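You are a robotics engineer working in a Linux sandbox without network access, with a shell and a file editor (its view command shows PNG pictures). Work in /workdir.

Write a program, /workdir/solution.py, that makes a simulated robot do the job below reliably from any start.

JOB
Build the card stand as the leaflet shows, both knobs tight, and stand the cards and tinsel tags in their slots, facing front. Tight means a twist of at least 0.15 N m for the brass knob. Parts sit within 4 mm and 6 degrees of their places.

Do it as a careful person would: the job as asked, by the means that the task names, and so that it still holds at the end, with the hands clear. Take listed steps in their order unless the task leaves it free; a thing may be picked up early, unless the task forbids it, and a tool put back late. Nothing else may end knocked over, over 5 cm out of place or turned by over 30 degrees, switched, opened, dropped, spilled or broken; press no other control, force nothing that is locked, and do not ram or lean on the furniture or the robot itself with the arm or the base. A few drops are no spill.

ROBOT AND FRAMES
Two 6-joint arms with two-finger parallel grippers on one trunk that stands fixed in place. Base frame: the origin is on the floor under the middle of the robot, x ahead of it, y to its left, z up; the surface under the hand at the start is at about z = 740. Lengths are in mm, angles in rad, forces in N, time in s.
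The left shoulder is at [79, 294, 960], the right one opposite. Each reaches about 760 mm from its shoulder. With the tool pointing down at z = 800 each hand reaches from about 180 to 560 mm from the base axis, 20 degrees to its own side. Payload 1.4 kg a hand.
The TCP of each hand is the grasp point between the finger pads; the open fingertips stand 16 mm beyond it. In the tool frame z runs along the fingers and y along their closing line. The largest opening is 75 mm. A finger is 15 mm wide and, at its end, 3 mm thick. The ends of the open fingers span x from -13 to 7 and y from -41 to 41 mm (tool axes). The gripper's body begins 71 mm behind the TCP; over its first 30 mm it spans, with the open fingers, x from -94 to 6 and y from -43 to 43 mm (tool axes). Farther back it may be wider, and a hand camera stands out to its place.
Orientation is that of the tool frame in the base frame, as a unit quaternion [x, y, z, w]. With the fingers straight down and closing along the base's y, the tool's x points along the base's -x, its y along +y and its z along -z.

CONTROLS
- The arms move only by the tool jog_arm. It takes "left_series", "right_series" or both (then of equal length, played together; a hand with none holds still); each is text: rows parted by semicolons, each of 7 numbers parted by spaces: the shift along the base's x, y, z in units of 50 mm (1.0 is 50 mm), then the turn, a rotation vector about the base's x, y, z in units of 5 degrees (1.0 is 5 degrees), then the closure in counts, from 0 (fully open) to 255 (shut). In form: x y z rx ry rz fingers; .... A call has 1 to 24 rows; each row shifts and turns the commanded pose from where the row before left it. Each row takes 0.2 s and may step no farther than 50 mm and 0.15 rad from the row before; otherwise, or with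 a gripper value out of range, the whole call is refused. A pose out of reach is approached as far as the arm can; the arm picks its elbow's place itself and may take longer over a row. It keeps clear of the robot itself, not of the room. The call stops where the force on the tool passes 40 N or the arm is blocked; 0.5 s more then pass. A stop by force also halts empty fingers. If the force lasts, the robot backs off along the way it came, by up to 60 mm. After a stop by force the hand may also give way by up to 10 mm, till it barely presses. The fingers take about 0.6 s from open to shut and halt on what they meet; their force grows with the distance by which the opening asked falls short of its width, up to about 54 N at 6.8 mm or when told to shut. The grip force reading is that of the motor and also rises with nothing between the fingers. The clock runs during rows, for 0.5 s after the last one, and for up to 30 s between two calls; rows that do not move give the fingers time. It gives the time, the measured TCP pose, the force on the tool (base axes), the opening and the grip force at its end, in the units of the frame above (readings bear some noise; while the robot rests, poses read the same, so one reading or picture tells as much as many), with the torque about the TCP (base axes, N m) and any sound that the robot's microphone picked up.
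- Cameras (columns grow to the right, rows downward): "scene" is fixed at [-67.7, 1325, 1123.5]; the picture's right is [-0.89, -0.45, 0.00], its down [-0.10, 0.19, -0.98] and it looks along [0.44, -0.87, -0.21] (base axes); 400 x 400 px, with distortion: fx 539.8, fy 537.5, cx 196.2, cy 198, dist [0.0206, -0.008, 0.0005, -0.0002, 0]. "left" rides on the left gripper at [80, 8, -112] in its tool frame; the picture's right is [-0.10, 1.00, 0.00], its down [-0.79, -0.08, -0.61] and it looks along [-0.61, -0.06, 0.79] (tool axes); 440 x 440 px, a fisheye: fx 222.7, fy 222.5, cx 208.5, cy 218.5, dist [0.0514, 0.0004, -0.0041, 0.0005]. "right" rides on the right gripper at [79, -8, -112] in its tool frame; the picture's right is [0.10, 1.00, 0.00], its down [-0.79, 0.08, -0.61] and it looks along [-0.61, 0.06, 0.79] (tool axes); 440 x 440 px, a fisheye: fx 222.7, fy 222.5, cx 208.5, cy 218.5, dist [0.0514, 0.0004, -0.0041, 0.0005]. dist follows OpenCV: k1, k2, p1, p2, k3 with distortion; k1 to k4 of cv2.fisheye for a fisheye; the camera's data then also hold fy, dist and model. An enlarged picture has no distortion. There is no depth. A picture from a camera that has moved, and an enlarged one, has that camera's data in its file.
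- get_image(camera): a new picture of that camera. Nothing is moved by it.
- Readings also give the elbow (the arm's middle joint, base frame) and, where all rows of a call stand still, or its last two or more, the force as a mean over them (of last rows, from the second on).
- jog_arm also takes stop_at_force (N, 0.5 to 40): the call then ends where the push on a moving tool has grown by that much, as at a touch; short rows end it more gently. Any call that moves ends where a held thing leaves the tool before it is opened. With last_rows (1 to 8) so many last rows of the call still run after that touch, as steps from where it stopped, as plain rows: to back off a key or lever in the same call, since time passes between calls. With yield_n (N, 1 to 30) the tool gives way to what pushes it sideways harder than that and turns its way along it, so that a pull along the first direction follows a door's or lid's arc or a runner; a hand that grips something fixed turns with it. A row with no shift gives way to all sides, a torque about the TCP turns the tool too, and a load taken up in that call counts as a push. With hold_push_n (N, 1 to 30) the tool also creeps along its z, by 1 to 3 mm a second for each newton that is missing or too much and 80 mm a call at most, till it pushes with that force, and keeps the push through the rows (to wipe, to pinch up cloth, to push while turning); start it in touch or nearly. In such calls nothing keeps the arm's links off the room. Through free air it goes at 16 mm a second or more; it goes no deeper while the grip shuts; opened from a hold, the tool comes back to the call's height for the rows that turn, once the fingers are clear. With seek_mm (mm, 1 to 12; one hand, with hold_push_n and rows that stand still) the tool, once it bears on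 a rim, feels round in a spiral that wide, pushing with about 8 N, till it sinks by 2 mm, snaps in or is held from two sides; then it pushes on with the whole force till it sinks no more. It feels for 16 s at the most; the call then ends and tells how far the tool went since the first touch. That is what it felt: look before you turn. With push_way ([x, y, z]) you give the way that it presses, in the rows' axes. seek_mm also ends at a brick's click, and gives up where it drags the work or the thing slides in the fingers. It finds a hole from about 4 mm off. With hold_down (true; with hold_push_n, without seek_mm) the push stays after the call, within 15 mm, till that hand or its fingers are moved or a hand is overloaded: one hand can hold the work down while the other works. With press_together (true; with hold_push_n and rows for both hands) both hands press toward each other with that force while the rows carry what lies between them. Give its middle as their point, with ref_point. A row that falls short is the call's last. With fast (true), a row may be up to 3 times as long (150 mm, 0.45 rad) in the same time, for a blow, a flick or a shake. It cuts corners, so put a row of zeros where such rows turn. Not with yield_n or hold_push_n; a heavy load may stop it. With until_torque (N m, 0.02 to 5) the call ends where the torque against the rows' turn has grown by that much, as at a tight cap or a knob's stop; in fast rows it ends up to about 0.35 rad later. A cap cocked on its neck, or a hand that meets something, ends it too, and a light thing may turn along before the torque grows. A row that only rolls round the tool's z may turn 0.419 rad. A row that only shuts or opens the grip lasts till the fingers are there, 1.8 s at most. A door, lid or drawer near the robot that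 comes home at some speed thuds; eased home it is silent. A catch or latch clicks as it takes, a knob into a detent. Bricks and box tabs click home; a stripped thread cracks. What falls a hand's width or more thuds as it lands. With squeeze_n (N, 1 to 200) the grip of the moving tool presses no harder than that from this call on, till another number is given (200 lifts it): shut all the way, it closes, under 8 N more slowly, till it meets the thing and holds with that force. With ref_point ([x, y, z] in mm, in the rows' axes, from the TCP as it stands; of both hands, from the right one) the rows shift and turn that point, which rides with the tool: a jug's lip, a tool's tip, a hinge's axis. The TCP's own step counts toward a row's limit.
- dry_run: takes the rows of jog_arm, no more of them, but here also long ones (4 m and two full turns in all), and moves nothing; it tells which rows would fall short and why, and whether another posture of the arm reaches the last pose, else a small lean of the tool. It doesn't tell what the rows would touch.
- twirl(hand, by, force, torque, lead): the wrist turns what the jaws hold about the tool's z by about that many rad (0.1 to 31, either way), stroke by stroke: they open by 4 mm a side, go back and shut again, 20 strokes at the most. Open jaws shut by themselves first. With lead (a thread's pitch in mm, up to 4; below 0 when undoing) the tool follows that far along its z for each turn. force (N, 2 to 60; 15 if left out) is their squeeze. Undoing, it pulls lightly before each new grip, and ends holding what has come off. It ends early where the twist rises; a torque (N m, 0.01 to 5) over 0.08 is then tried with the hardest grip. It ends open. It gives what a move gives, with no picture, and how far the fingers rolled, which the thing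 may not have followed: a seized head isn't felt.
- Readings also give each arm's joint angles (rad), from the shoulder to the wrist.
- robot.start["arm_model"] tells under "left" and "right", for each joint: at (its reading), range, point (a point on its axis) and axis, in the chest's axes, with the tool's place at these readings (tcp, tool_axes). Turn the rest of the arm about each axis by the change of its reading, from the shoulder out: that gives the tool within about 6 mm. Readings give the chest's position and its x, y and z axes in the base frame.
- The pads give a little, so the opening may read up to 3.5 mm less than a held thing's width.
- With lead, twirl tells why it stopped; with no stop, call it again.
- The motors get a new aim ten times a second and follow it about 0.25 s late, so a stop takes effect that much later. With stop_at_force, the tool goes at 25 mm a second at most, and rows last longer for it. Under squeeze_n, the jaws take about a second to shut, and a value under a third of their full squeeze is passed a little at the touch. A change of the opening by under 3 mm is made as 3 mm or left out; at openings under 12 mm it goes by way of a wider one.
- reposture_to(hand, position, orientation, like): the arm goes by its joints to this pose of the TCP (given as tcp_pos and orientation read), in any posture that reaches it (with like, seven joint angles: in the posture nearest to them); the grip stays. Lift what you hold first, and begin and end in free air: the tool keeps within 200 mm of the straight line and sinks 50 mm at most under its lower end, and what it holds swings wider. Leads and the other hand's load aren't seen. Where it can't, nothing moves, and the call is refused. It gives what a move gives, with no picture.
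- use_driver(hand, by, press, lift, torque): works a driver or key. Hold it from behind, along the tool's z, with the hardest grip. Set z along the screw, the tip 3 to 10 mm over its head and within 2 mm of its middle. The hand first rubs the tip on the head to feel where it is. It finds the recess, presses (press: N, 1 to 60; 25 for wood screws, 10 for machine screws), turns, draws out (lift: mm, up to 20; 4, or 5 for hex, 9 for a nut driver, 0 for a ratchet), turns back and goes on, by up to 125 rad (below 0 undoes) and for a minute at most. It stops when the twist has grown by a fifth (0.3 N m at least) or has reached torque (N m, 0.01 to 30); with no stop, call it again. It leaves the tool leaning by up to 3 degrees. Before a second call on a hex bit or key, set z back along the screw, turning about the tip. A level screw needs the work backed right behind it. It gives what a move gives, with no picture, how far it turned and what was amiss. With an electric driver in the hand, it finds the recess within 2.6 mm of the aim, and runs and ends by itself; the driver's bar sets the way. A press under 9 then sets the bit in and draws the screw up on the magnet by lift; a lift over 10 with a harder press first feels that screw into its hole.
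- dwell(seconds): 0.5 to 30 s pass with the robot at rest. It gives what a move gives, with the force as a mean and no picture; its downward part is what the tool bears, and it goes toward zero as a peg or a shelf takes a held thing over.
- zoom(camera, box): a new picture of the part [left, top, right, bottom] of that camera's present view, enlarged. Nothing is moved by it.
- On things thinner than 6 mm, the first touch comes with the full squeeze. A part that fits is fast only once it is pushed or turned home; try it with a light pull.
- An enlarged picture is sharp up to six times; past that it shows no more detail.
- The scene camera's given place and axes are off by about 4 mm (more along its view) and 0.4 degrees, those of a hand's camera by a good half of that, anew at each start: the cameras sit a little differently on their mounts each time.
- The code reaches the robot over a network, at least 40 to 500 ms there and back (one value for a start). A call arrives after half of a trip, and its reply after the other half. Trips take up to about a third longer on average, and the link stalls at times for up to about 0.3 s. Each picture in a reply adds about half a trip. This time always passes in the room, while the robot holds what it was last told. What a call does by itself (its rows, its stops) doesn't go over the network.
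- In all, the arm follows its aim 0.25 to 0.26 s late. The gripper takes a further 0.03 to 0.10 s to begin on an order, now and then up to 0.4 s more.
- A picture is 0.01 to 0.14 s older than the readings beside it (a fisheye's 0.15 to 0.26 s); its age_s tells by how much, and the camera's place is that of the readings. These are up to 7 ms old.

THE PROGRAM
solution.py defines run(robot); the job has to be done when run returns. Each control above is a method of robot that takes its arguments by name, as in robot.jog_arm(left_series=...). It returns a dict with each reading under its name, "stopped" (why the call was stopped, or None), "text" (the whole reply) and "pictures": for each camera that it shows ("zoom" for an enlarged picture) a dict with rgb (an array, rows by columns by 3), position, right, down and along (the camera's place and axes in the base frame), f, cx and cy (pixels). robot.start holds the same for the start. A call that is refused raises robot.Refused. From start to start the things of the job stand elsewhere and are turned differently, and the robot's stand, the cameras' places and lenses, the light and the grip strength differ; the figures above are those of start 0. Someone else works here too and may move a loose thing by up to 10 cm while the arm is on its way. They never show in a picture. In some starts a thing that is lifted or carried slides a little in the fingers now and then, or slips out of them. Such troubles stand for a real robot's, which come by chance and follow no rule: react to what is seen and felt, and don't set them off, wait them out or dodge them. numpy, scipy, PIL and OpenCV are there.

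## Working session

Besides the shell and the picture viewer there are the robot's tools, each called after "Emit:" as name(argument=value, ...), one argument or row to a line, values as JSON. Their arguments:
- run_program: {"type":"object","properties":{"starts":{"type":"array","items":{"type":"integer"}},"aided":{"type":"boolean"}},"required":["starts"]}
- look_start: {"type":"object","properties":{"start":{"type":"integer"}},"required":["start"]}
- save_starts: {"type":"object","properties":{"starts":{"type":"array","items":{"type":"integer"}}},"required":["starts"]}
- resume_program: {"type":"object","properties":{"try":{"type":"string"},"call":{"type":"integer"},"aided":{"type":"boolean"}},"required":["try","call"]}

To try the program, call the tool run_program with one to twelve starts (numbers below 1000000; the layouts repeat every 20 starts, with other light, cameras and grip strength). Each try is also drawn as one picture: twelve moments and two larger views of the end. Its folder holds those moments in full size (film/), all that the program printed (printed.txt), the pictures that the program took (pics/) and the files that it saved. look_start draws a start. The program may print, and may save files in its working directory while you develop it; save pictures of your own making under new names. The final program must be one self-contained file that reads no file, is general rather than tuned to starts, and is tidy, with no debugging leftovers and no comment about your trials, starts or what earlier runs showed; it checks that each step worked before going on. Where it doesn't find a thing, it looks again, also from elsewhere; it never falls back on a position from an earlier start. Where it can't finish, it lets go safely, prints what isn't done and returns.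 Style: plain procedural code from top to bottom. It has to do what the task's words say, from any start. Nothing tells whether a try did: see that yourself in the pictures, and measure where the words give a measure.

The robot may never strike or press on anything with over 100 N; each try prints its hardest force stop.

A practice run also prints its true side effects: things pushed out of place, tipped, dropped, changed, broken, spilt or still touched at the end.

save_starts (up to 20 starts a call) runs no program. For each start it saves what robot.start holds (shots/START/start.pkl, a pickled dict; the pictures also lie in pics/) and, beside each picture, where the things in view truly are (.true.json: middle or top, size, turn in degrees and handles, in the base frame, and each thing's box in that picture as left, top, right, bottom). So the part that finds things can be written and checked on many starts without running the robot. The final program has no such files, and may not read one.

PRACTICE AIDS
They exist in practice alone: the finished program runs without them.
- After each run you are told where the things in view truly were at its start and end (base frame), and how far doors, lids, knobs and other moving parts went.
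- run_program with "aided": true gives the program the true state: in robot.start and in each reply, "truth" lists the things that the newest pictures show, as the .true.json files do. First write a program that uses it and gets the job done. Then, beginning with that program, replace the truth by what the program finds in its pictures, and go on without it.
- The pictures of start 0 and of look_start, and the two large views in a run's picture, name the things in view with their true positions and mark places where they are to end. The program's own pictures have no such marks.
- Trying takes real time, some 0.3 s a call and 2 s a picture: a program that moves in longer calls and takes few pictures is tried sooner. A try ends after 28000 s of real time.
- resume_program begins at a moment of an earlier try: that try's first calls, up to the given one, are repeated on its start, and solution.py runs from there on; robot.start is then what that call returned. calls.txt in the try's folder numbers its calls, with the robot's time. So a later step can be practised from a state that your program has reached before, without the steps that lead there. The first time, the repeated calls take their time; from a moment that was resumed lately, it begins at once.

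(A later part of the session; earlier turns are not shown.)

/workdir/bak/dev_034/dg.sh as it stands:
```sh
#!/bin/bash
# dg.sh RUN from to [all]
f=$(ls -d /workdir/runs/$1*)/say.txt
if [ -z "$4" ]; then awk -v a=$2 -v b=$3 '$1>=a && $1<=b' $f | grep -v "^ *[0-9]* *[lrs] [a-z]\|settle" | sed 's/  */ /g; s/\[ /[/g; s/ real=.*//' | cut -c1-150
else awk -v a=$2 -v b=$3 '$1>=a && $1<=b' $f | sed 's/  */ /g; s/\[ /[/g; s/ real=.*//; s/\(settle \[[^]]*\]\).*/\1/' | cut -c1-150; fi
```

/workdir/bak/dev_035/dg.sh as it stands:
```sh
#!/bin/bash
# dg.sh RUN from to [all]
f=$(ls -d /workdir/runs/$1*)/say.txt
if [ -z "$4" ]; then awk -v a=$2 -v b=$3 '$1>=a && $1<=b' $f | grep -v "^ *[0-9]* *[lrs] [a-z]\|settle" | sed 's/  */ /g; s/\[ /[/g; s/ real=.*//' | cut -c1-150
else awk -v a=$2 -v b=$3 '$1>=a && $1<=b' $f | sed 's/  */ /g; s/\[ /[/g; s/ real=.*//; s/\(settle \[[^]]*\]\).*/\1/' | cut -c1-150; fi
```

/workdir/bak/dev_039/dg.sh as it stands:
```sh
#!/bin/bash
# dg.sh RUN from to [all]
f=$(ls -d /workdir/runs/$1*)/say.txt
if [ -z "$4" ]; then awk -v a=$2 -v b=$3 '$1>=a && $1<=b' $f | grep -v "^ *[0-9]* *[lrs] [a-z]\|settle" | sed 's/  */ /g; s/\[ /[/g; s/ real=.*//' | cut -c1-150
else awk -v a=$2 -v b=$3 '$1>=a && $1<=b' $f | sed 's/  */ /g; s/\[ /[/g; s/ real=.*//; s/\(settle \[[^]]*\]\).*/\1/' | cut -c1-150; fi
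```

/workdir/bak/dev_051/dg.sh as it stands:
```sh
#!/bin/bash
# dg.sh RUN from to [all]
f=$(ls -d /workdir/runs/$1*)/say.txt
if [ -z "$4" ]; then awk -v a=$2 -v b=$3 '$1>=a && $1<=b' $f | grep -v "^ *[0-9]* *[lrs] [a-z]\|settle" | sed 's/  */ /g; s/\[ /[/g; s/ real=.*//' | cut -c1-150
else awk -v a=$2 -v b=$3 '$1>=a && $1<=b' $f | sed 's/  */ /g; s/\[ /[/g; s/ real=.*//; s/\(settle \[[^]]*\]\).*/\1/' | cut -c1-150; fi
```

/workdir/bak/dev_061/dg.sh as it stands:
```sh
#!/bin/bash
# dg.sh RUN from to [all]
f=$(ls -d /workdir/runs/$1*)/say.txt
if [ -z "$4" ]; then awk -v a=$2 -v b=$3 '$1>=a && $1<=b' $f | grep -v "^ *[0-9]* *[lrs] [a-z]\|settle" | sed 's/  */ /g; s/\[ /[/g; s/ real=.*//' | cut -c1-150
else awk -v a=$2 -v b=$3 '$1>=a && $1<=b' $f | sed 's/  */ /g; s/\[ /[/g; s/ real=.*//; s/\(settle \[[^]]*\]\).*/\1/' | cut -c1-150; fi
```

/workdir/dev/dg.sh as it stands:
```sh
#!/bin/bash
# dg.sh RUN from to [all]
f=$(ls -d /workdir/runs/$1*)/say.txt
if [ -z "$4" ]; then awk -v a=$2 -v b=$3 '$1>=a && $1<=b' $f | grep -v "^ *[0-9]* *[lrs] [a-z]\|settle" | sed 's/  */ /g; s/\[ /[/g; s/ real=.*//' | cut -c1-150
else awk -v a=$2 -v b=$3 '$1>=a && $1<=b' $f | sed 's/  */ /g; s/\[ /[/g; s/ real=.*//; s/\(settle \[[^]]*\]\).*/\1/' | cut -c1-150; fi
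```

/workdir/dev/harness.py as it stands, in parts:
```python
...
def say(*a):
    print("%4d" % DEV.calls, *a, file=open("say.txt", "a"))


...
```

View /workdir/pics/a.png

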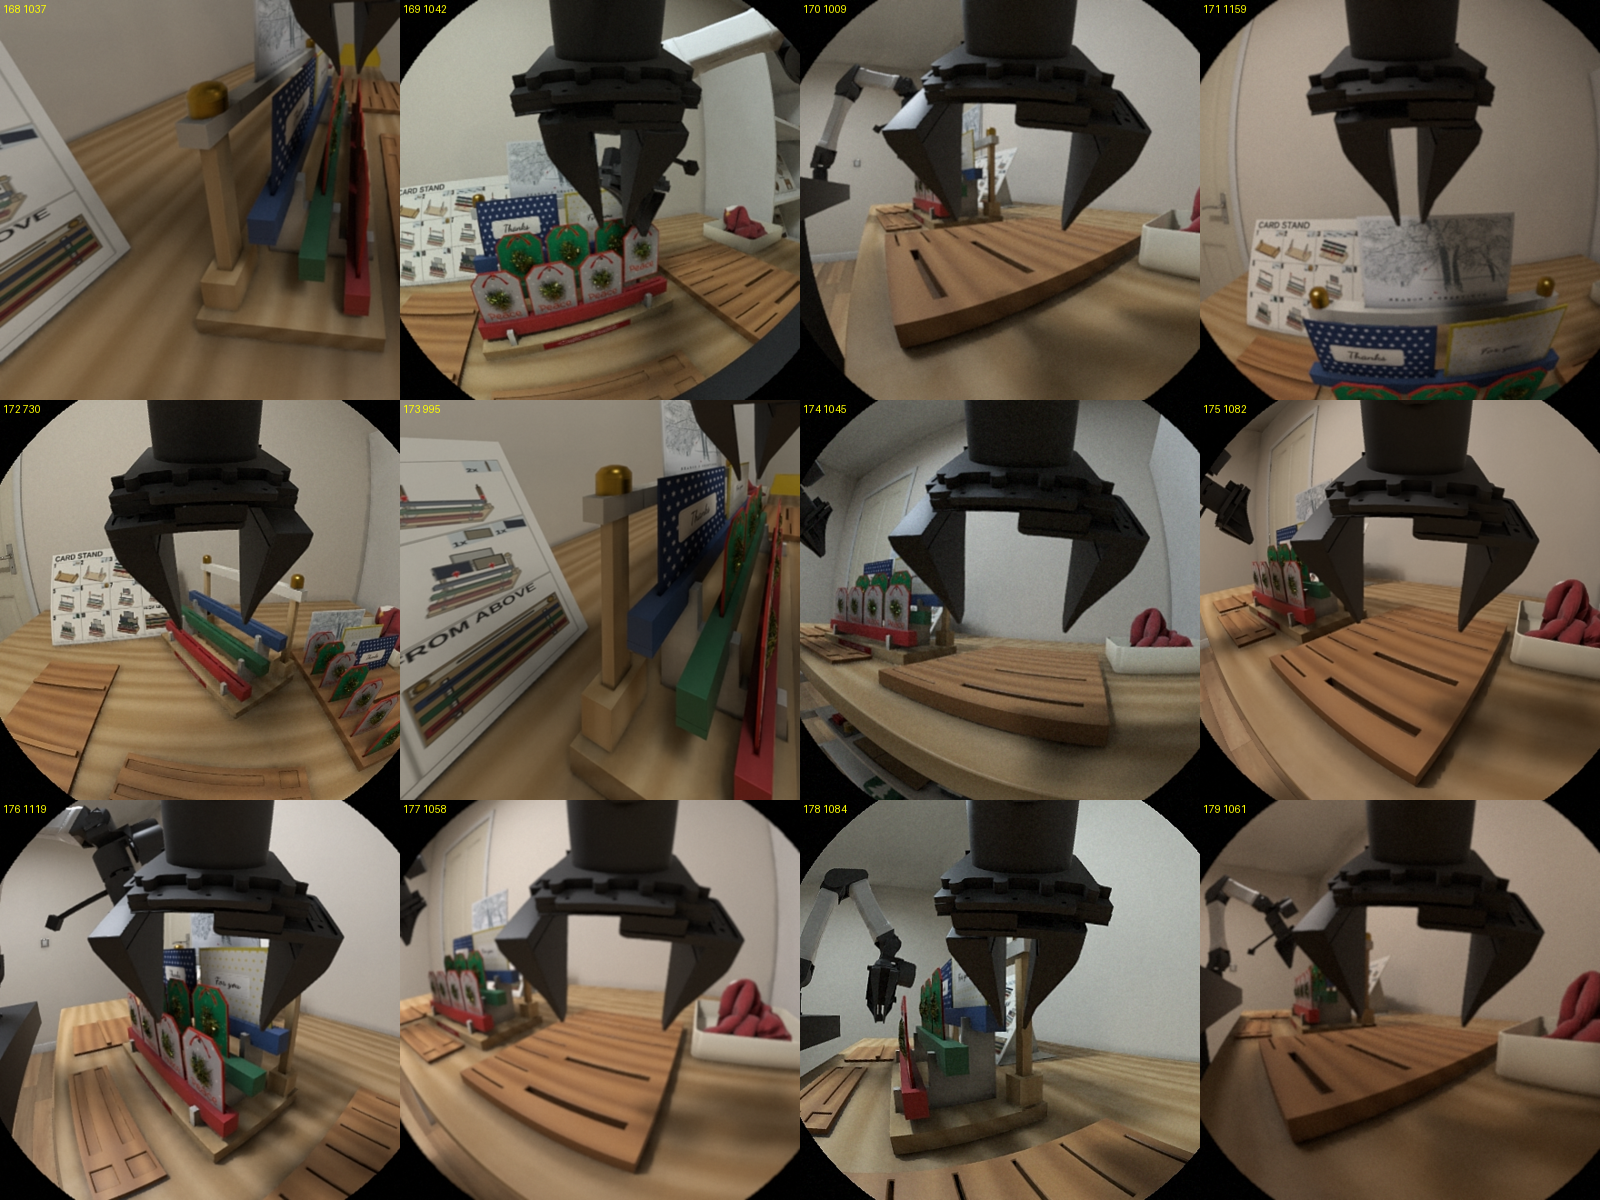

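```bash
cd /workdir/dev; ./dg.sh 063_start172 491 660 all | grep -v "settle" | cut -c1-130
```

```text
 491 == do_step knob 1 t=1040
 493 r post tray m0.81 w29.4 c0.87 [-3.1 3.0 -2.8 | 0.6 0.2 0.8] 
 493 r knob 1 m0.88 w20.4 c0.38 [-0.0 0.9 0.4 | 0.4 -0.0 0.0] 
 493 close_on right knob 1 pad [0. 0. 14.5] z [0. -0.5 -0.9]
 498 glide [-0.1 -1.2 33.0 | -0.5 0.2 -0.0] [17.2 17.3] [0.3, -0.2, -2.5]
 501 r bar m0.95 w58.4 c0.86 [4.7 -3.4 1.6 | -0.4 -0.3 -1.5] 
 501 r knob 1 m0.85 w19.1 c0.46 [-0.7 -0.7 0.6 | 0.4 -0.1 0.0] 
 502 l bar m0.74 w57.0 c0.90 [-3.8 -2.6 -0.1 | -0.7 0.6 -0.1] 
 502 l knob 1 m0.72 w 9.9 c0.81 [-0.2 -0.1 0.2 | 0.2 -0.2 -0.0] 
 502 doubt 0.662172955909761
 502 doubt 0.662172955909761
 505 r bar m0.85 w54.9 c0.86 [-3.1 4.3 1.0 | -0.2 0.2 0.1] 
 505 r knob 1 m0.90 w17.7 c0.48 [0.1 0.2 -0.1 | 0.2 -0.0 0.0] 
 506 l bar m0.73 w55.3 c0.87 [2.5 0.6 -1.6 | -0.0 0.2 -0.3] 
 506 l knob 1 m0.83 w10.4 c0.70 [0.8 0.7 -0.7 | -0.1 -0.0 -0.1] 
 510 glide [-2.0 0.7 9.0 | -0.1 -0.1 0.2] [9. 9.] [4.3, 0.2, 2.2]
 511 glide [-2.5 0.2 8.7 | -0.1 -0.1 0.2] [8.7 8.7] [1.9, 0.6, -0.7]
 512 circle -90 [4.5 -7.4 8.7] ang -90.4 j6 0.05 0.07 23.9 
 513 circle -90 [7.8 -9. 15.1] ang -90.7 j6 0.05 0.03 23.9 
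 514 gap l [3.4 -7.5 5.5] -0.1 ['m0.64 w12', 'm0.78 w58'] [6.4]
 515 gap r [5.7 -5.7 0.1] -0.5 ['m0.96 w17', 'm0.59 w28'] [6.4 5.1]
 516 circle -90 [5.6 -6.9 13. ] ang -90.5 j6 0.04 0.04 23.9 
 519 circle 0 [4.4 -1. 13.8] ang -0.7 j6 -0.05 -0.01 44.0 
 520 == tighten knob 1 t=1100
 520 range 25 -90 [0.3 0.4 -0.9]
 522 l bar m0.72 w54.1 c0.89 [1.0 -0.3 -0.3 | -0.0 0.3 0.2] 
 522 l knob 1 m0.97 w14.1 c0.80 [-2.4 0.5 3.0 | -2.1 -1.0 -0.6] 
 523 r bar m0.81 w52.3 c0.82 [0.2 -0.8 0.8 | 0.3 -0.0 0.0] 
 523 r knob 1 m0.96 w17.7 c0.60 [-0.1 -2.5 -0.5 | 0.3 0.4 0.0] 
 527 aim 0.7648965995590346 [-1.1 3.7]
 529 circle 25 [2.6 -0.1 2.7] ang 24.3 j6 -0.04 -0.08 41.0 
 530 gap l [-1. 1.9 6.9] -0.1 ['m0.92 w13', 'm0.79 w56'] [6.7]
 531 gap r [3.9 -0.7 5.3] -0.5 ['m0.20 w18', 'm0.40 w37'] [6.7]
 535 circle -90 [6.1 -11.5 3. ] ang -91.2 j6 0.06 0.07 23.5 
 537 circle 25 [1. 4.2 8. ] ang 24.2 j6 -0.05 -0.03 42.6 
 540 circle -90 [9.9 -15. 2.6] ang -90.7 j6 0.04 0.08 23.1 
 542 circle 25 [-0.2 5.7 7.6] ang 24.3 j6 -0.04 -0.01 42.1 
 547 circle -90 [13.9 -19.4 2.9] ang -90.8 j6 0.02 0.08 21.1 
 549 circle 25 [-1.5 5.9 5.1] ang 24.0 j6 -0.07 -0.04 42.3 
 550 gap l [0.5 2.2 6.7] -0.1 ['m0.99 w13', 'm0.75 w55'] [6.4]
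 551 gap r [1.1 -9.9 3.9] -0.5 ['m0.91 w19', 'm0.70 w56'] [6.4 -1.9]
 554 circle -90 [19.6 -24.4 6.6] ang -90.8 j6 0.01 0.05 0.0 
 556 circle 25 [-2.9 7. 5.9] ang 24.2 j6 -0.05 -0.02 42.4 
 559 circle -90 [16.9 -22.8 2.6] ang -89.8 j6 0.03 0.08 20.9 
 561 circle 25 [-4. 7.8 5.5] ang 24.1 j6 -0.08 -0.07 41.9 
 564 circle -90 [16.9 -21.8 3.1] ang -89.4 j6 0.05 0.09 21.0 
 566 circle 25 [-4.1 6.9 5.9] ang 24.4 j6 -0.03 -0.06 42.0 
 567 gap l [-0.1 4.3 6. ] -0.1 ['m1.00 w14', 'm0.78 w56'] [5.6]
 568 gap r [-0.8 -2.4 7.7] -0.6 ['m0.92 w18', 'm0.73 w61'] [5.6 6. ]
 571 circle -90 [20.4 -26.4 4.1] ang -90.3 j6 0.02 0.02 6.9 
 573 circle 25 [-4.3 7.5 4.9] ang 24.2 j6 -0.04 -0.06 41.9 
 576 circle -90 [19.1 -21.6 2.6] ang -89.8 j6 -0.01 0.07 23.2 
 578 circle 25 [-5.3 7. 5. ] ang 24.2 j6 -0.04 -0.05 42.1 
 581 STOPPED stopped in row 16 (right hand): the held thing left the tool; the commanded pose is now the measured one
 584 circle 0 [-7.5 9. -3.4] ang 0.9 j6 0.00 0.04 44.4 
 585 TROUBLE knob 1 stopped in row 16 (right hand): the held thing left the tool; the commanded pose is now the measured one
 585 refind base
 587 r base m0.85 w205.2 c0.50 [-3.2 0.3 -1.6 | -0.2 -0.1 -0.1] 
 587 refind knob 1
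 589 r base m0.51 w49.3 c0.50 [6.2 -1.5 1.3 | -0.2 -0.2 -0.9] 
 589 r base m0.54 w48.5 c0.50 [0.7 0.3 0.8 | -0.2 -0.2 -0.2] 
 589 r knob 1 m0.86 w20.2 c0.62 [-2.1 1.0 1.8 | 0.5 -0.4 -0.2] 
 589 == do_step knob 1 t=1275
 589 == tighten knob 1 t=1275
 589 range 30 -90 [0.3 0.4 -0.9]
 591 l bar m0.77 w54.5 c0.88 [-3.1 0.6 -0.2 | 0.0 0.0 0.9] 
 591 l knob 1 m0.95 w13.2 c0.80 [1.1 2.6 0.8 | -0.6 0.4 0.8] 
 592 r bar m0.92 w36.9 c0.85 [-1.0 -0.8 -0.8 | -0.1 -0.2 -0.0] 
 592 r knob 1 m0.97 w21.1 c0.60 [-0.1 0.7 0.0 | 0.1 0.2 -0.3] 
 595 aim 0.8034949222187399 [-0.3 3.7]
 597 circle 30 [-1.2 6.9 4.1] ang 29.2 j6 -0.02 -0.07 41.4 
 598 gap l [-0. 2.8 5.1] -0.1 ['m1.00 w13', 'm0.74 w55'] [4.8]
 599 gap r [0.4 -9.7 3.7] -0.5 ['m0.96 w18', 'm0.71 w55'] [4.8 -2.4]
 606 circle 0 [-20.2 29.7 7.2] ang 3.3 j6 -0.05 0.05 44.1 
 607 TROUBLE knob 1 the knob 1 is not on its stud
 607 refind base
 609 r base m0.83 w187.3 c0.59 [-2.8 1.0 0.0 | -0.2 -0.3 0.6] 
 609 refind knob 1
 610 r base m0.86 w28.7 c0.50 [4.0 -5.1 0.0 | -0.6 -0.1 -0.5] 
 610 r knob 1 m0.95 w10.5 c0.66 [-1.1 1.7 1.2 | 0.1 -0.3 0.1] 
 610 == do_step knob 1 t=1309
 610 == tighten knob 1 t=1309
 610 range 30 -90 [0.3 0.4 -0.9]
 612 l bar m0.85 w54.0 c0.89 [-0.1 -3.6 0.4 | -0.3 -1.2 -0.4] 
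 612 l knob 1 m0.97 w13.2 c0.80 [2.1 4.1 0.2 | -0.0 1.3 0.4] 
 613 r bar m0.87 w29.0 c0.80 [-0.0 1.7 0.6 | 0.2 0.3 -0.3] 
 613 r knob 1 m0.97 w21.1 c0.61 [-0.2 -2.4 -0.5 | -0.2 0.3 -0.5] 
 617 aim 0.8102135199623329 [-0.8 3.1]
 619 circle 30 [-1.2 7.6 6.9] ang 29.0 j6 -0.04 -0.03 41.4 
 620 gap l [-0.2 3.5 5.1] -0.1 ['m0.97 w14', 'm0.74 w55'] [4.7]
 621 gap r [-0.9 -2.2 6.3] -0.6 ['m0.91 w18', 'm0.75 w59'] [4.7 4.7]
 626 STOPPED stopped in row 17 (right hand): the held thing left the tool; the commanded pose is now the measured one
 629 circle 0 [-9.6 9.1 -2.2] ang 0.9 j6 0.00 0.1 43.7 
 630 TROUBLE knob 1 stopped in row 17 (right hand): the held thing left the tool; the commanded pose is now the measured one
 630 refind base
 632 r base m0.84 w200.1 c0.50 [-2.6 4.5 -0.4 | 0.2 -0.1 0.2] 
 632 refind knob 1
 634 r base m0.54 w45.1 c0.50 [5.9 -3.8 -1.0 | -0.2 -0.2 -0.6] 
 634 r base m0.55 w44.5 c0.50 [1.0 -0.3 -0.5 | -0.0 -0.2 -0.1] 
 634 r knob 1 m0.95 w18.0 c0.58 [-4.0 -0.5 1.1 | 0.3 -0.6 -1.0] 
 634 == do_step knob 1 t=1354
 634 == tighten knob 1 t=1354
 634 range 35 -90 [0.3 0.4 -0.9]
 636 l bar m0.78 w55.2 c0.90 [-0.6 -3.1 -0.9 | -0.0 -0.2 0.3] 
 636 l knob 1 m0.97 w14.1 c0.82 [0.5 4.7 -0.0 | -0.5 0.2 0.9] 
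 637 r bar m0.92 w29.5 c0.80 [-1.3 0.2 -0.4 | 0.1 0.5 0.2] 
 637 r knob 1 m0.86 w20.9 c0.60 [-0.8 1.1 0.1 | 0.2 -0.1 -0.7] 
 641 aim 0.6715472647113618 [-1.9 2.3]
 643 circle 35 [-3.6 5.2 -0.6] ang 33.6 j6 -0.07 -0.01 43.7 
 644 gap l [0.3 2.6 4.8] -0.1 ['m0.97 w14', 'm0.69 w55'] [4.5]
 645 gap r [-0.7 -3.8 7.3] -0.5 ['m0.85 w18', 'm0.76 w56'] [4.5 4.9]
 650 STOPPED stopped in row 5 (right hand): the held thing left the tool; the commanded pose is now the measured one
 653 circle 0 [-24.9 22. 6.6] ang 2.8 j6 -0.05 0.08 43.5 
 654 TROUBLE knob 1 stopped in row 5 (right hand): the held thing left the tool; the commanded pose is now the measured one
 654 refind base
 656 r base m0.72 w191.5 c0.51 [-4.2 3.3 -1.9 | -0.0 0.1 0.8] 
 656 refind knob 1
 658 r base m0.75 w46.1 c0.50 [9.2 -6.0 -2.9 | -0.1 0.3 -0.5] 
 658 r knob 1 m0.73 w18.7 c0.61 [-0.5 -1.6 -0.5 | 0.3 -0.1 0.6] 
 658 == do_step knob 1 t=1397
 658 == tighten knob 1 t=1397
 658 range 30 -90 [0.3 0.4 -0.9]
 660 l bar m0.84 w57.2 c0.90 [-5.6 -4.6 -0.3 | -0.1 0.6 0.2] 
 660 l knob 1 m0.79 w14.1 c0.82 [-0.9 1.4 0.1 | -0.2 -0.1 0.3] 
```

```bash
cd /workdir/dev; ./dg.sh 063_start172 0 24 all | cut -c1-130; ./dg.sh 063_start172 340 491 | grep -v "gap\|circle 25" | cut -c1-90 | tail -22
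```

```text
 4 l base m0.98 w28.2 c0.94 [-8.8 1.0 -0.3 | 0.1 -0.2 -0.1] 
 6 r base m0.91 w56.5 c0.90 [7.6 0.2 13.7 | -1.5 -4.6 2.7] 
 8 r base m0.88 w56.4 c0.92 [-0.6 4.2 -0.2 | 0.2 -0.1 -0.2] 
 8 r rack m0.83 w193.1 c0.61 [-0.4 1.8 -2.4 | 0.0 -0.5 -0.0] 
 10 r rack m0.89 w236.9 c0.68 [0.1 -0.8 0.5 | -0.1 -0.4 -0.6] 
 10 greenness [1. 1. 1. 7.8 0. 6.7 0. ]
 12 r rack m0.89 w279.9 c0.65 [1.1 -3.0 2.1 | -0.6 -0.3 0.0] 
 12 greenness [1. 0. 0. 7.8 0. 6.7 0. ]
 14 l base m0.85 w60.9 c0.81 [-0.8 0.4 -1.3 | 0.2 0.0 -0.2] 
 16 r base m0.86 w71.0 c0.81 [2.5 1.4 2.0 | 0.2 -0.2 -0.2] 
 16 slide base [array([464.2, 20. ])]
 18 close look 0.3570612226037432 [0.9 -0.4 3.4 | -0.0 -0.3 0.1]
 18 TROUBLE side 0 the base is not where it was
 18 refind base
 20 r base m0.83 w67.4 c0.79 [-14.7 -24.5 0.5 | 0.0 0.0 -0.3] 
 20 refind side 0
 22 r base m0.00 w 0.0 c0.50 [0.0 0.0 0.0 | 0.0 0.0 0.0] BAD
 22 r rack m0.84 w135.7 c0.75 [-2.6 -1.8 1.7 | 0.2 0.7 -0.3] 
 22 r side 0 m0.90 w39.7 c0.82 [0.3 -0.4 0.0 | -0.0 -0.2 0.1] 
 22 == do_step side 0 t=28
 24 r rack m0.88 w190.7 c0.72 [-1.6 -1.8 -2.4 | -0.6 -0.3 0.4] 
 24 r side 0 m0.95 w33.4 c0.80 [-0.5 0.8 -0.3 | -0.0 0.0 0.0] 
 24 close_on right side 0 pad [0. -8. 56.] z [0. -0.5 -0.9]
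 428 circle -85 [3.2 2.2 5.8] ang -84.5 j6 -0.07 0.06 24.4 
 433 circle -85 [3.5 2.8 1.1] ang -84.5 j6 -0.07 0.06 24.4 
 440 circle -85 [3.7 4.1 -0.3] ang -84.5 j6 -0.05 0.09 24.4 
 445 circle -85 [3.6 3. 0.3] ang -84.7 j6 -0.03 0.09 24.6 
 450 circle -85 [4.7 3.5 2.4] ang -84.5 j6 -0.05 0.06 24.1 
 458 circle -2 [1.1 2.8 -1.6] ang -1.5 j6 -0.09 0.06 24.6 
 459 circle -30 [0.5 3.3 -1.2] ang -29.1 j6 -0.08 0.06 24.6 
 460 circle -58 [1.5 3.5 -1.2] ang -56.6 j6 -0.07 0.12 24.6 
 461 circle -85 [2.8 3.6 -1.8] ang -84.2 j6 -0.08 0.03 24.6 
 466 circle -2 [3.6 2.9 -0.5] ang -1.1 j6 -0.11 0.18 24.6 
 467 circle -30 [0.2 3.2 -1. ] ang -28.6 j6 -0.12 0.17 24.5 
 468 circle -58 [0.6 4.6 -1.2] ang -56.3 j6 -0.09 0.17 24.5 
 469 circle -85 [1.3 8. -1.3] ang -83.4 j6 -0.13 0.17 24.6 
 474 circle -2 [3.7 2.9 -1.2] ang -1.1 j6 -0.11 0.14 24.6 
 475 circle -30 [3. 2.4 -1.9] ang -28.5 j6 -0.13 0.18 24.4 
 476 circle -58 [2.9 2.6 -2.2] ang -56.7 j6 -0.10 0.12 24.4 
 477 circle -85 [2.4 4.7 -1.9] ang -83.8 j6 -0.14 0.23 24.6 
 485 circle 15 [2.9 3.4 1.5] ang 17.1 j6 -0.17 0.44 23.7 
 486 circle 5 [4. 3.1 1.7] ang 8.0 j6 -0.24 0.48 23.7 
 487 circle -5 [4.9 3.1 1.7] ang -2.0 j6 -0.25 0.47 23.8 
 490 circle 0 [6.3 1.3 7.4] ang -0.2 j6 0.03 -0.04 43.8 
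 491 == do_step knob 1 t=1040
```

```bash
cd /workdir/dev; for r in 059_start152 060_start152 058_start132 046_start112; do echo $r; awk '/== tighten knob 1/{on=1} /slide rack/{on=0} on' /workdir/runs/$r/say.txt | grep "circle -[5-9]\|range\|aim\|TROUBLE" | sed 's/  */ /g' | cut -c1-90 | head -12; done; cat raw.py | head -30; ls /workdir/runs/063_start172 | head; ls /workdir/runs/063_start172/state_* | tr '\n' ' ' | sed 's/\/workdir\/runs\/063_start172\///g'
```

```text
059_start152
060_start152
058_start132
 591 range 25 -80 [ 0.3 0.4 -0.9]
 597 aim 0.7943092228845318 [-0. 3.6]
 608 TROUBLE knob 1 the knob 1 is not on its stud
 612 range 20 -80 [ 0.3 0.4 -0.9]
 619 aim 0.8898961612966313 [2.2 2.5]
 626 circle -80 [ 9.6 -10.7 -0.1] ang -81.2 j6 0.05 0.09 23.8 
 632 circle -80 [ 8.7 -9.7 -1.6] ang -81.0 j6 0.06 0.03 23.6 
 637 circle -80 [ 8.9 -10.8 1.1] ang -81.0 j6 0.07 0.09 24.1 
 644 circle -80 [ 8.7 -10. 2.4] ang -81.0 j6 0.07 0.07 24.1 
 649 circle -80 [ 9.8 -11.2 1.2] ang -81.0 j6 0.07 0.07 24.1 
 654 circle -80 [ 8.3 -10.2 -0.1] ang -80.8 j6 0.07 0.07 23.9 
 661 circle -80 [ 8.9 -10.1 2.7] ang -80.6 j6 0.10 0.08 24.3 
046_start112
 535 range 20 -80 [ 0.3 0.4 -0.9]
 548 circle -80 [ 4.9 -4.5 2.3] ang -80.2 j6 0.06 0.09 24.5 
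 554 circle -80 [ 6.1 -6.4 -1. ] ang -80.5 j6 0.05 0.06 24.5 
 560 circle -80 [ 5.6 -5.7 6.2] ang -79.9 j6 0.09 0.07 24.1 
 567 circle -80 [ 6.1 -6. 6.4] ang -80.0 j6 0.08 0.08 24.5 
 572 circle -80 [ 6.6 -6.2 4. ] ang -80.4 j6 0.06 0.06 24.5 
 577 circle -80 [ 6. -6.1 3.5] ang -80.4 j6 0.05 0.04 24.1 
 585 circle -80 [ 5.5 -6. -1.4] ang -80.3 j6 0.06 0.07 24.3 
 590 circle -80 [ 6. -5.9 1.2] ang -80.5 j6 0.04 0.09 24.5 
 596 circle -80 [ 5.9 -5. 2.7] ang -80.2 j6 0.06 0.05 24.5 
 604 circle -80 [ 6.4 -5.1 4.5] ang -80.3 j6 0.05 0.08 24.3 
 609 circle -80 [ 4.5 -4.7 1.7] ang -80.1 j6 0.06 0.06 24.1 
"""raw.py RUN COLS call ... ; raw pictures"""
exec(open('/workdir/dev/dv.py').read())
ims=[]; K=float(__import__("os").environ.get("K",1))
for a in sys.argv[3:]:
    run,_,c=a.rpartition('/'); run=run or sys.argv[1]
    c=min(looks(run),key=lambda k:abs(k-int(c)+.1)); camera,pic=relook(run,c)
    im=cv2.resize(pic['rgb'],(int(440*K),)*2,interpolation=cv2.INTER_AREA if K<1 else cv2.INTER_CUBIC)[::-1,::-1].copy()
    cv2.putText(im,run[-2:]+' '+str(c)+camera[0],(4,16),0,.55,(255,255,0),1); ims.append(im)
sheet(ims,int(sys.argv[2]),rot=False)
calls.txt
film
film.png
log.pkl
look_0002.pkl
look_0004.pkl
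look_0006.pkl
look_0008.pkl
look_0010.pkl
look_0012.pkl
state_0022.pkl state_0029.pkl state_0049.pkl state_0055.pkl state_0072.pkl state_0080.pkl state_0102.pkl state_0111.pkl state_0132.pkl state_0141.pkl state_0172.pkl state_0189.pkl state_0210.pkl state_0226.pkl state_0259.pkl state_0260.pkl state_0262.pkl state_0281.pkl state_0308.pkl state_0340.pkl state_0491.pkl state_0520.pkl state_0589.pkl state_0610.pkl state_0634.pkl state_0658.pkl state_0679.pkl state_0702.pkl state_0751.pkl 
```

```bash
cd /workdir/dev; cat p5_motion.py
```

```text
# ---------------------------------------------------------------- keeping clear

LEVERS = np.array([600, 600, 450, 280, 230, 130])      # about how far the hand goes for a rad of each joint


class Trouble(Exception):
    """A step did not work."""


def other(hand):
    return HANDS[hand == "left"]


def blocks_of(scene):
    """Six planes and eight corners for each block of these (model, pose)."""
    return np.concatenate([np.concatenate([m["blocks"][:, :6] @ inv(T), m["blocks"][:, 6:] @ T.T], 1) for m, T in scene])


def gap(a, b):
    """At least so far apart are two sets of blocks; below zero they overlap."""
    def outside(a, b):
        corners = b[:, 6:].transpose(1, 0, 2).reshape(-1, 4)
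        return (a[:, :6].reshape(-1, 4) @ corners.T).reshape(len(a), 6, 8, len(b)).min(2).max(1)
    return np.maximum(outside(a, b), outside(b, a).T).min()


def placed(name):
    return MODELS[now.things[name].kind], pose_of(name)


def fixtures(skip=(), furniture=None):
    """The blocks of all that the hands do not hold."""
    names = [n for n, thing in now.things.items() if thing.kind and thing.parent not in HANDS and n not in skip]
    return blocks_of([placed(n) for n in names] + (furniture or now.furniture))


def arm_blocks(hand):
    arm = now.arms[hand]
    return blocks_of(arm_links(hand, joints_now(hand), arm.opening) + ([placed(arm.held)] if arm.held else []))


def clearance(hand, q, opening, room, rival=None, load=None):
    """The gap between an arm, with a load (model, pose in the tool), and the room or the other arm."""
    links = arm_links(hand, q, opening)
    carried = [(load[0], links[0][1] @ load[1])] if load else []
    body = blocks_of(carried + links)
    least = gap(body[:-1], room)
    if q[2] > 2.1:                           # the folded arm brings the camera near to the upper arm
        least = min(least, gap(blocks_of(links[:1]), body[-1:]))
    if rival is not None:
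        least = min(least, 0.55 * (gap(body, rival) - 8))
    if load:
        least = min(least, gap(body[:len(load[0]["blocks"])], body[-3:]))
    return least


def load_of(hand):
    held = now.arms[hand].held
    return (MODELS[now.things[held].kind], now.things[held].pose) if held else None


def find_path(hand, goal, margins=(28, 16, 7, 7, 7), start=None, rival=None):
    """Joint positions that lead to the goal well clear of everything, or None. With a start and a rival's blocks,
    it is for the empty hand at a later time."""
    room, opening, load = fixtures(), 45, None
    if start is None:
        start, rival, opening, load = joints_now(hand), arm_blocks(other(hand)), now.arms[hand].opening, load_of(hand)
    ends = [(q, clearance(hand, q, opening, room, rival, load)) for q in (start, goal)]
    if ends[1][1] < -3:
        return None

    def free(q, margin):
        need = min([margin] + [g - 2 + 0.005 * margin * np.linalg.norm((q - end) * LEVERS) for end, g in ends])
        return clearance(hand, q, opening, room, rival, load) > need

    def way_is_free(a, b, margin):
        count = int(np.linalg.norm((b - a) * LEVERS) / 14) + 2
        return all(free(a + (b - a) * k / count, margin) for k in sorted(range(1, count), key=lambda k: -(k & -k)))

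    if way_is_free(start, goal, margins[0]):
        return [start, goal]
    tools = [arm_links(hand, q, opening)[0][1] for q in (start, goal)]
    for margin in margins:
        drawn = [joints_for(hand, shift(-x, 0, z) @ T @ shift(0, 0, -back))[0] for T in tools
                 for x, z, back in ((0, 35, 0), (15, 70, 0), (0, 120, 0), (40, 170, 0), (0, 0, 45), (0, 40, 80), (60, 60, 0))]
        for k in range(1600 // margin):
            between = start + (goal - start) * now.rng.choice([0, 1, now.rng.random()])
            lifted = shift(*now.rng.normal((-20, 0, 90), 45)) @ arm_links(hand, between, opening)[0][1]
            aside = now.rng.normal(size=6) * 60 / LEVERS
            drawn.append((joints_for(hand, lifted)[0], between + aside * now.rng.uniform(0.4, 2),
                          between + (park_joints(hand) - between) * now.rng.uniform(0, 0.7) + aside)[k % 3])
        drawn = np.clip(drawn, JOINT_LOW + 0.08, JOINT_HIGH - 0.08)
        nodes, checked = np.array([start, goal] + [q for q in drawn if q[2] > 0.5 and free(q, margin)]), set()
        lengths = np.linalg.norm((nodes[:, None] - nodes) * LEVERS, axis=2)
        lengths = lengths + 50 + 0.002 * lengths ** 2
        for _ in range(400):
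            total, before = dijkstra(lengths, indices=1, return_predecessors=True)
            if total[0] > 1e5:
                break
            route = [0]
            while route[-1] != 1:
                route.append(before[route[-1]])
            for i, j in zip(route, route[1:]):
                if (i, j) not in checked and not way_is_free(nodes[i], nodes[j], margin):
                    lengths[i, j] = lengths[j, i] = 1e6
                    break
                checked.add((i, j))
            else:
                for k in range(len(route) - 2, 0, -1):
                    if way_is_free(nodes[route[k - 1]], nodes[route[k + 1]], margin):
                        del route[k]
                return nodes[route]
    return None


# ---------------------------------------------------------------- moving

DEAD_BAND = np.array([5, 10, 10, 7, 6, 6]) / 1000       # friction holds each joint within this of its aim
STIFFNESS = np.array([80, 80, 80, 5, 5, 5]) * 1000.0    # N mm a rad
BIG_JOINTS = np.array([1, 1, 1, 0, 0, 0])
UP = np.array([0, 0, 1.0])


def aim_reached(hand, poses):
    """The aim after rows through these poses: the last one, or else part way along the row that fell short.
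    A row that stands still falls short where the wrist is bent out of its aim, and then takes over the tool's turn."""
    short = re.search(r"out of reach.*?row (\d+).*?short by ([\d.]+) mm and ([\d.]+) rad", now.reply["text"])
    if not short:
        return poses[-1]
    start, end = poses[int(short[1]) - 1:][:2]
    if np.allclose(start, end):
        return frame(read_pose(hand)[:3, :3], end[:3, 3])
    step = pose_step(inv(start) @ end)
    part = 1 - (float(short[2]) + 200 * float(short[3])) / (np.linalg.norm(step[:3]) + 200 * np.linalg.norm(step[3:]) + 0.1)
    return start @ step_pose(step * max(part, 0))


def send(aims, **options):
    """Plays rows that lead to these aims ({hand: poses as they are read}). Tells why it was stopped."""
    steps = {hand: [(a, b[:3, 3] - a[:3, 3], rotvec(b[:3, :3] @ a[:3, :3].T)) for a, b in zip([now.arms[hand].aim] + poses, poses)]
             for hand, poses in aims.items()}
    parts = 1 + np.max([[int(max(np.linalg.norm(way) / 49, np.linalg.norm(turn) / 0.148)) for _, way, turn in each]
                        for each in steps.values()], axis=0)
    aims = {hand: [frame(rot_of(turn * k / n) @ T[:3, :3], T[:3, 3] + way * k / n)
                   for (T, way, turn), n in zip(steps[hand], parts) for k in range(1, n + 1)] for hand in aims}
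    for first in range(0, max(map(len, aims.values())), 24):
        series, before = {}, {hand: read_joints(hand) for hand in HANDS}
        ways = {hand: [now.arms[hand].aim] + poses[first:first + 24] for hand, poses in aims.items()}
        for hand, poses in ways.items():
            steps = [[*(b - a)[:3, 3] / 50, *rotvec(b[:3, :3] @ a[:3, :3].T) / (5 * DEG)] for a, b in zip(poses, poses[1:])]
            closure = " %d" % round(255 * (1 - now.arms[hand].opening / 75))
            series[hand + "_series"] = ";".join(" ".join("%.5f" % v for v in step) + closure for step in steps)
        now.reply = now.robot.jog_arm(**series, **options)
        for hand, poses in ways.items():
            arm_moved(hand, np.abs(read_joints(hand) - before[hand]).sum())
            now.arms[hand].aim = read_pose(hand) if now.reply["stopped"] else aim_reached(hand, poses)
        if now.reply["stopped"] or "out of reach" in now.reply["text"]:
            return now.reply["stopped"] or "a pose is out of reach"
    return None


def readings_for(hand, q):
    """The joint readings at which the arm truly stands at these joint angles."""
    goal, guess = arm_links(hand, q, 0)[0][1], q - now.arms[hand].error[:6]
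    T, slope = arm_truth(hand, guess)
    weight = np.array([1, 1, 1, 200, 200, 200])
    J = slope[:, :6] * weight[:, None]
    return guess + np.linalg.solve(J.T @ J + 200 * np.eye(6), J.T @ (pose_step(inv(T) @ goal) * weight))


def within_limits(q):
    return np.clip(q, JOINT_LOW + 0.01, JOINT_HIGH - 0.01)


def aims_along(hand, path, pace=1.0):
    """Aims for rows along a path of joint angles, easing in and out."""
    sag = now.arms[hand].sag
    path = [arm_joints(hand, now.arms[hand].aim)[0]] + [within_limits(readings_for(hand, q) - sag) for q in path]
    fine = np.vstack([np.linspace(a, b, 2 + int(np.abs(b - a).max() / 0.05))[1:] for a, b in zip(path, path[1:])])
    fine = np.vstack([path[0], fine])
    poses = [arm_pose(hand, q) for q in fine]
    steps = np.array([pose_step(inv(a) @ b) for a, b in zip(poses, poses[1:])])
    rows = np.max([np.linalg.norm(steps[:, :3], axis=1) / 44, np.linalg.norm(steps[:, 3:], axis=1) / 0.135,
                   np.abs(np.diff(fine, axis=0)).max(1) / 0.2], axis=0)
    clock = np.concatenate([[0], np.cumsum(rows + 1e-6)]) / pace
    speeds = np.concatenate([[0.5], np.ones(max(0, int(clock[-1]))), [0.5, 0.2]])
    times = np.cumsum(speeds) / speeds.sum() * clock[-1]
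    return [arm_pose(hand, [np.interp(t, clock, column) for column in fine.T]) for t in times]


def follow(hand, path, pace=1.0):
    play(hand, aims_along(hand, path, pace))


def straight(hand, goal, start=None):
    """Joint angles along the straight way of the tool to a pose."""
    start = pose_of(hand) if start is None else start
    step = pose_step(inv(start) @ goal)
    count = 1 + int(max(np.linalg.norm(step[:3]) / 15, np.linalg.norm(step[3:]) / 0.1))
    return [joints_for(hand, start @ step_pose(step * k / count))[0] for k in range(1, count + 1)]


def park_joints(hand):
    return joints_for(hand, tool_pose((270, 440 * SIDE[hand], 1010), 15 * SIDE[hand], 20, 15 * SIDE[hand]))[0]


def park(hand):
    path = find_path(hand, park_joints(hand))
    if path is not None and np.abs(path[0] - path[-1]).max() > 0.1:
        follow(hand, path[1:])


def travel(hand, goal, alone=False):
    """Takes the arm to these joint angles; unless alone, the other arm moves aside if it is in the way."""
    cramped = not alone and gap(blocks_of(arm_links(hand, goal, 40)), arm_blocks(other(hand))) < 100
    path = None if cramped else find_path(hand, goal, (28, 16))
    if path is None:
        if not alone:
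            park(other(hand))
        path = find_path(hand, goal)
    if path is None:
        raise Trouble("no free way for the %s arm" % hand)
    follow(hand, path[1:])


def bend_elbow(hand):
    """An elbow that has gone through its straight position comes back only while the hand sinks at full stretch."""
    q, stops = read_joints(hand), [(0, 0), (-0.47, 0), (-0.15, 0.17), (-0.39, 0.6)]
    if q[2] < 0.28:
        turns = np.vstack([np.linspace(a, b, 9)[1:] for a, b in zip(stops, stops[1:])])
        send({hand: [arm_pose(hand, within_limits(q + (0, lift, bend, -lift - bend, 0, 0))) for lift, bend in turns]})


def set_opening(hand, opening, **options):
    now.arms[hand].opening = float(np.clip(opening, 0, 75))
    send({hand: [now.arms[hand].aim]}, **options)


def give(hand, q, point, way, push=(0, 0, 0), twist=0.0):
    """The step of the joints' aims, mostly the soft wrist's, that shifts a point which rides on the tool
    this way, and also pushes there (N) and twists about the upright (N mm)."""
    _, points, axes = arm_chain(hand, q)
    J = np.cross(axes, point - points).T
    return (J.T @ (np.linalg.solve(J / STIFFNESS @ J.T, way) + push) + axes[:, 2] * twist) / STIFFNESS


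def aim_at(hand, q, extra=0.0):
    return arm_pose(hand, within_limits(readings_for(hand, q) - now.arms[hand].sag + extra))


def play(hand, aims, **options):
    stopped = send({hand: aims}, **options)
    if stopped or read_joints(hand)[2] < 0.2:
        raise Trouble(stopped or "the %s elbow is overstretched" % hand)


def miss(hand, goal, point):
    """The step from a pose that rides on the tool to where it is with the tool at its goal."""
    return pose_step(inv(pose_of(hand) @ point) @ goal @ point)


def settle(hand, goal, point, way, within, tries=3, lead_in=()):
    """Brings a pose that rides on the tool to rest where it is with the tool at its goal, ready to go on this way.
    The big joints arrive going that way, which takes up their friction; the wrist is shaken free of its own."""
    arm, q = now.arms[hand], joints_for(hand, goal)[0]
    going = np.where(joints_for(hand, shift(*way) @ goal)[0] - q > -3e-4, 1, -1) * BIG_JOINTS
    unhindered, shifted, off = arm.sag - DEAD_BAND * (going - arm.going), np.zeros(3), np.zeros(6)
    arm.sag, arm.going = unhindered, going
    slope = np.array([joints_for(hand, shift(*axis) @ goal)[0] - q for axis in np.eye(3)]).T
    for attempt in range(tries):
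        behind = -DEAD_BAND * going
        far = np.linalg.norm(miss(hand, goal, point)[:3]) > 10
        aims = aims_along(hand, list(lead_in) + [q + 3 * behind], 0.5)[:-1] if far else [aim_at(hand, q, 3 * behind)]
        for back, shake in zip((3, 2.2, 1.6, 1.1, 0.7, 0.4, 0.2, 0, 0), (25, -22, 19, -16, 13, -10, 8, -6, 0)):
            aims.append(aim_at(hand, q, back * behind + shake * (1 - BIG_JOINTS) / 1000))
        play(hand, aims)
        lead_in, before, off = (), off, miss(hand, goal, point)
        # A miss is put down to the joints' sag, but to a shift of the aim where that would take much sag.
        error = (0.95 if np.linalg.norm(off[:3]) > 2.5 and off[:3] @ before[:3] >= 0 else 0.5) * (joints_now(hand) - q)
        drift = np.linalg.solve(slope.T @ slope + 0.007 ** 2 * np.eye(3), slope.T @ error)
        arm.sag, arm.aim, shifted = np.clip(arm.sag + error - slope @ drift, -0.06, 0.06), shift(*drift) @ arm.aim, shifted + drift
        say("     settle", pretty(off), arm.sag * 1000, drift)
        if np.all(np.abs(off[:3]) < within) and np.linalg.norm(off[3:]) < 0.8 * DEG * max(1, within[0] / 2):
            return
        if attempt and np.linalg.norm(off[:3]) > 7:
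            arm.sag, arm.aim = unhindered, shift(*-shifted) @ arm.aim
            return


def creep(hand, path, extras):
    """Goes on slowly from where the arm has settled, taking up the friction of each big joint that turns back."""
    arm, aims, turned_at = now.arms[hand], [], path[0]
    for q, extra in zip(path, extras):
        going = np.where((q - turned_at) * arm.going < -0.002, -arm.going, arm.going)
        turned_at = np.where((q - turned_at) * going > 0, q, turned_at)
        arm.sag, arm.going = arm.sag - DEAD_BAND * (going - arm.going), going
        aims.append(aim_at(hand, q, extra))
    play(hand, aims)
```

```bash
cd /workdir/dev; grep -l "step.drift" /workdir/bak/*/p8_job.py; cat > dr.py <<'EOF'
"""dr.py RUNS: stroke ends per tighten attempt"""
import sys,glob,re
import numpy as np
for run in sys.argv[1:]:
  for d in sorted(glob.glob(f'/workdir/runs/{run}*/say.txt')):
    L=open(d).read().splitlines(); cur=None; out=[]
    for l in L:
        if '== tighten' in l: cur=dict(name=l.split('tighten')[1].split('t=')[0].strip(),call=int(l.split()[0]),e=[],aim=None); out.append(cur)
        elif '== do_step' in l or 'slide rack' in l: cur=None
        elif cur is not None:
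            if ' range ' in l: cur['last']=int(l.split()[3]); cur['first']=int(l.split()[2])
            elif ' aim ' in l and '[' in l: cur['aim']=np.array(l.split('[')[1].split(']')[0].split(),float)
            elif 'circle' in l and int(l.split()[2])==cur['last']:
                v=np.array(l.split('[')[1].split(']')[0].split(),float); w=float(l.split('j6')[1].split()[2]); cur['e'].append([*v[:2]-(cur['aim'] if cur['aim'] is not None else 0),w])
    for c in out:
        if c['e']:
            e=np.array(c['e']); n=np.linalg.norm(e[:,:2],axis=1)
            if n.max()>6.5 or e[:,2].min()<23.4: print(d.split('/')[-2][:3],d.split('/')[-2][9:],'L%d'%(int(d.split('/')[-2][9:])%20),c['name'],c['call'],c['first'],c['last'],'n',len(e),'first',e[0].round(1),'2nd',e[min(1,len(e)-1)].round(1),'last',e[-1].round(1),'minw',e[:,2].min())
EOF
python3 dr.py 053 058 059 061 063
```

```text
/workdir/bak/dev_059/p8_job.py
/workdir/bak/dev_061/p8_job.py
/workdir/bak/dev_063/p8_job.py
053 129 L9 knob 1 492 30 -80 n 24 first [-6.7  0.7 24.4] 2nd [-5.9  1.2 24.4] last [-8.9  2.8 24.8] minw 24.4
053 130 L10 knob 0 326 25 -75 n 22 first [ 1.3 -1.5 24.7] 2nd [ 0.4 -2.6 24.5] last [ 0.9 -1.3 24.5] minw 0.0
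058 132 L12 knob 1 612 20 -80 n 15 first [  7.4 -13.2  23.8] 2nd [  6.5 -12.2  23.6] last [  6.5 -12.2  24.1] minw 21.7
058 132 L12 knob 1 721 20 -75 n 6 first [ 6.9 -9.2 23.9] 2nd [ 4.6 -8.6 24.3] last [  7.1 -11.1  23.2] minw 23.2
058 132 L12 knob 1 798 25 -75 n 1 first [16.5 -7.2  0. ] 2nd [16.5 -7.2  0. ] last [16.5 -7.2  0. ] minw 0.0
059 145 L5 knob 1 472 20 -80 n 8 first [-0.8 -1.8 24.4] 2nd [-1.2 -2.4 24.5] last [-5.2 -5.7 24.8] minw 24.3
059 145 L5 knob 1 530 20 -80 n 6 first [-4.5 -5.3 24.8] 2nd [-4.1 -5.5 24.5] last [-5.4 -4.6 24.8] minw 24.5
059 145 L5 knob 1 649 25 -80 n 2 first [-5.1 -1.3 24.5] 2nd [-7.  -2.9 23.9] last [-7.  -2.9 23.9] minw 23.9
059 146 L6 knob 0 345 35 -80 n 21 first [-0.8  2.1 24.3] 2nd [-0.3  0.3 24.6] last [ 3.7 -6.4 23.7] minw 23.7
059 147 L7 knob 0 341 30 -75 n 20 first [ 0.2 -3.4 24.5] 2nd [ 0.  -5.1 24.5] last [-0.2 -5.4 24.5] minw 24.1
063 169 L9 knob 1 487 20 -80 n 23 first [-0.5 -1.9 24.4] 2nd [-1.  -0.2 24.4] last [ 2.7  6.7 24.1] minw 24.1
063 169 L9 knob 1 663 20 -80 n 1 first [ 0.9  8.4 24.1] 2nd [ 0.9  8.4 24.1] last [ 0.9  8.4 24.1] minw 24.1
063 172 L12 knob 1 520 25 -90 n 8 first [  7.2 -15.2  23.5] 2nd [ 11.  -18.7  23.1] last [ 20.2 -25.3  23.2] minw 0.0
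```

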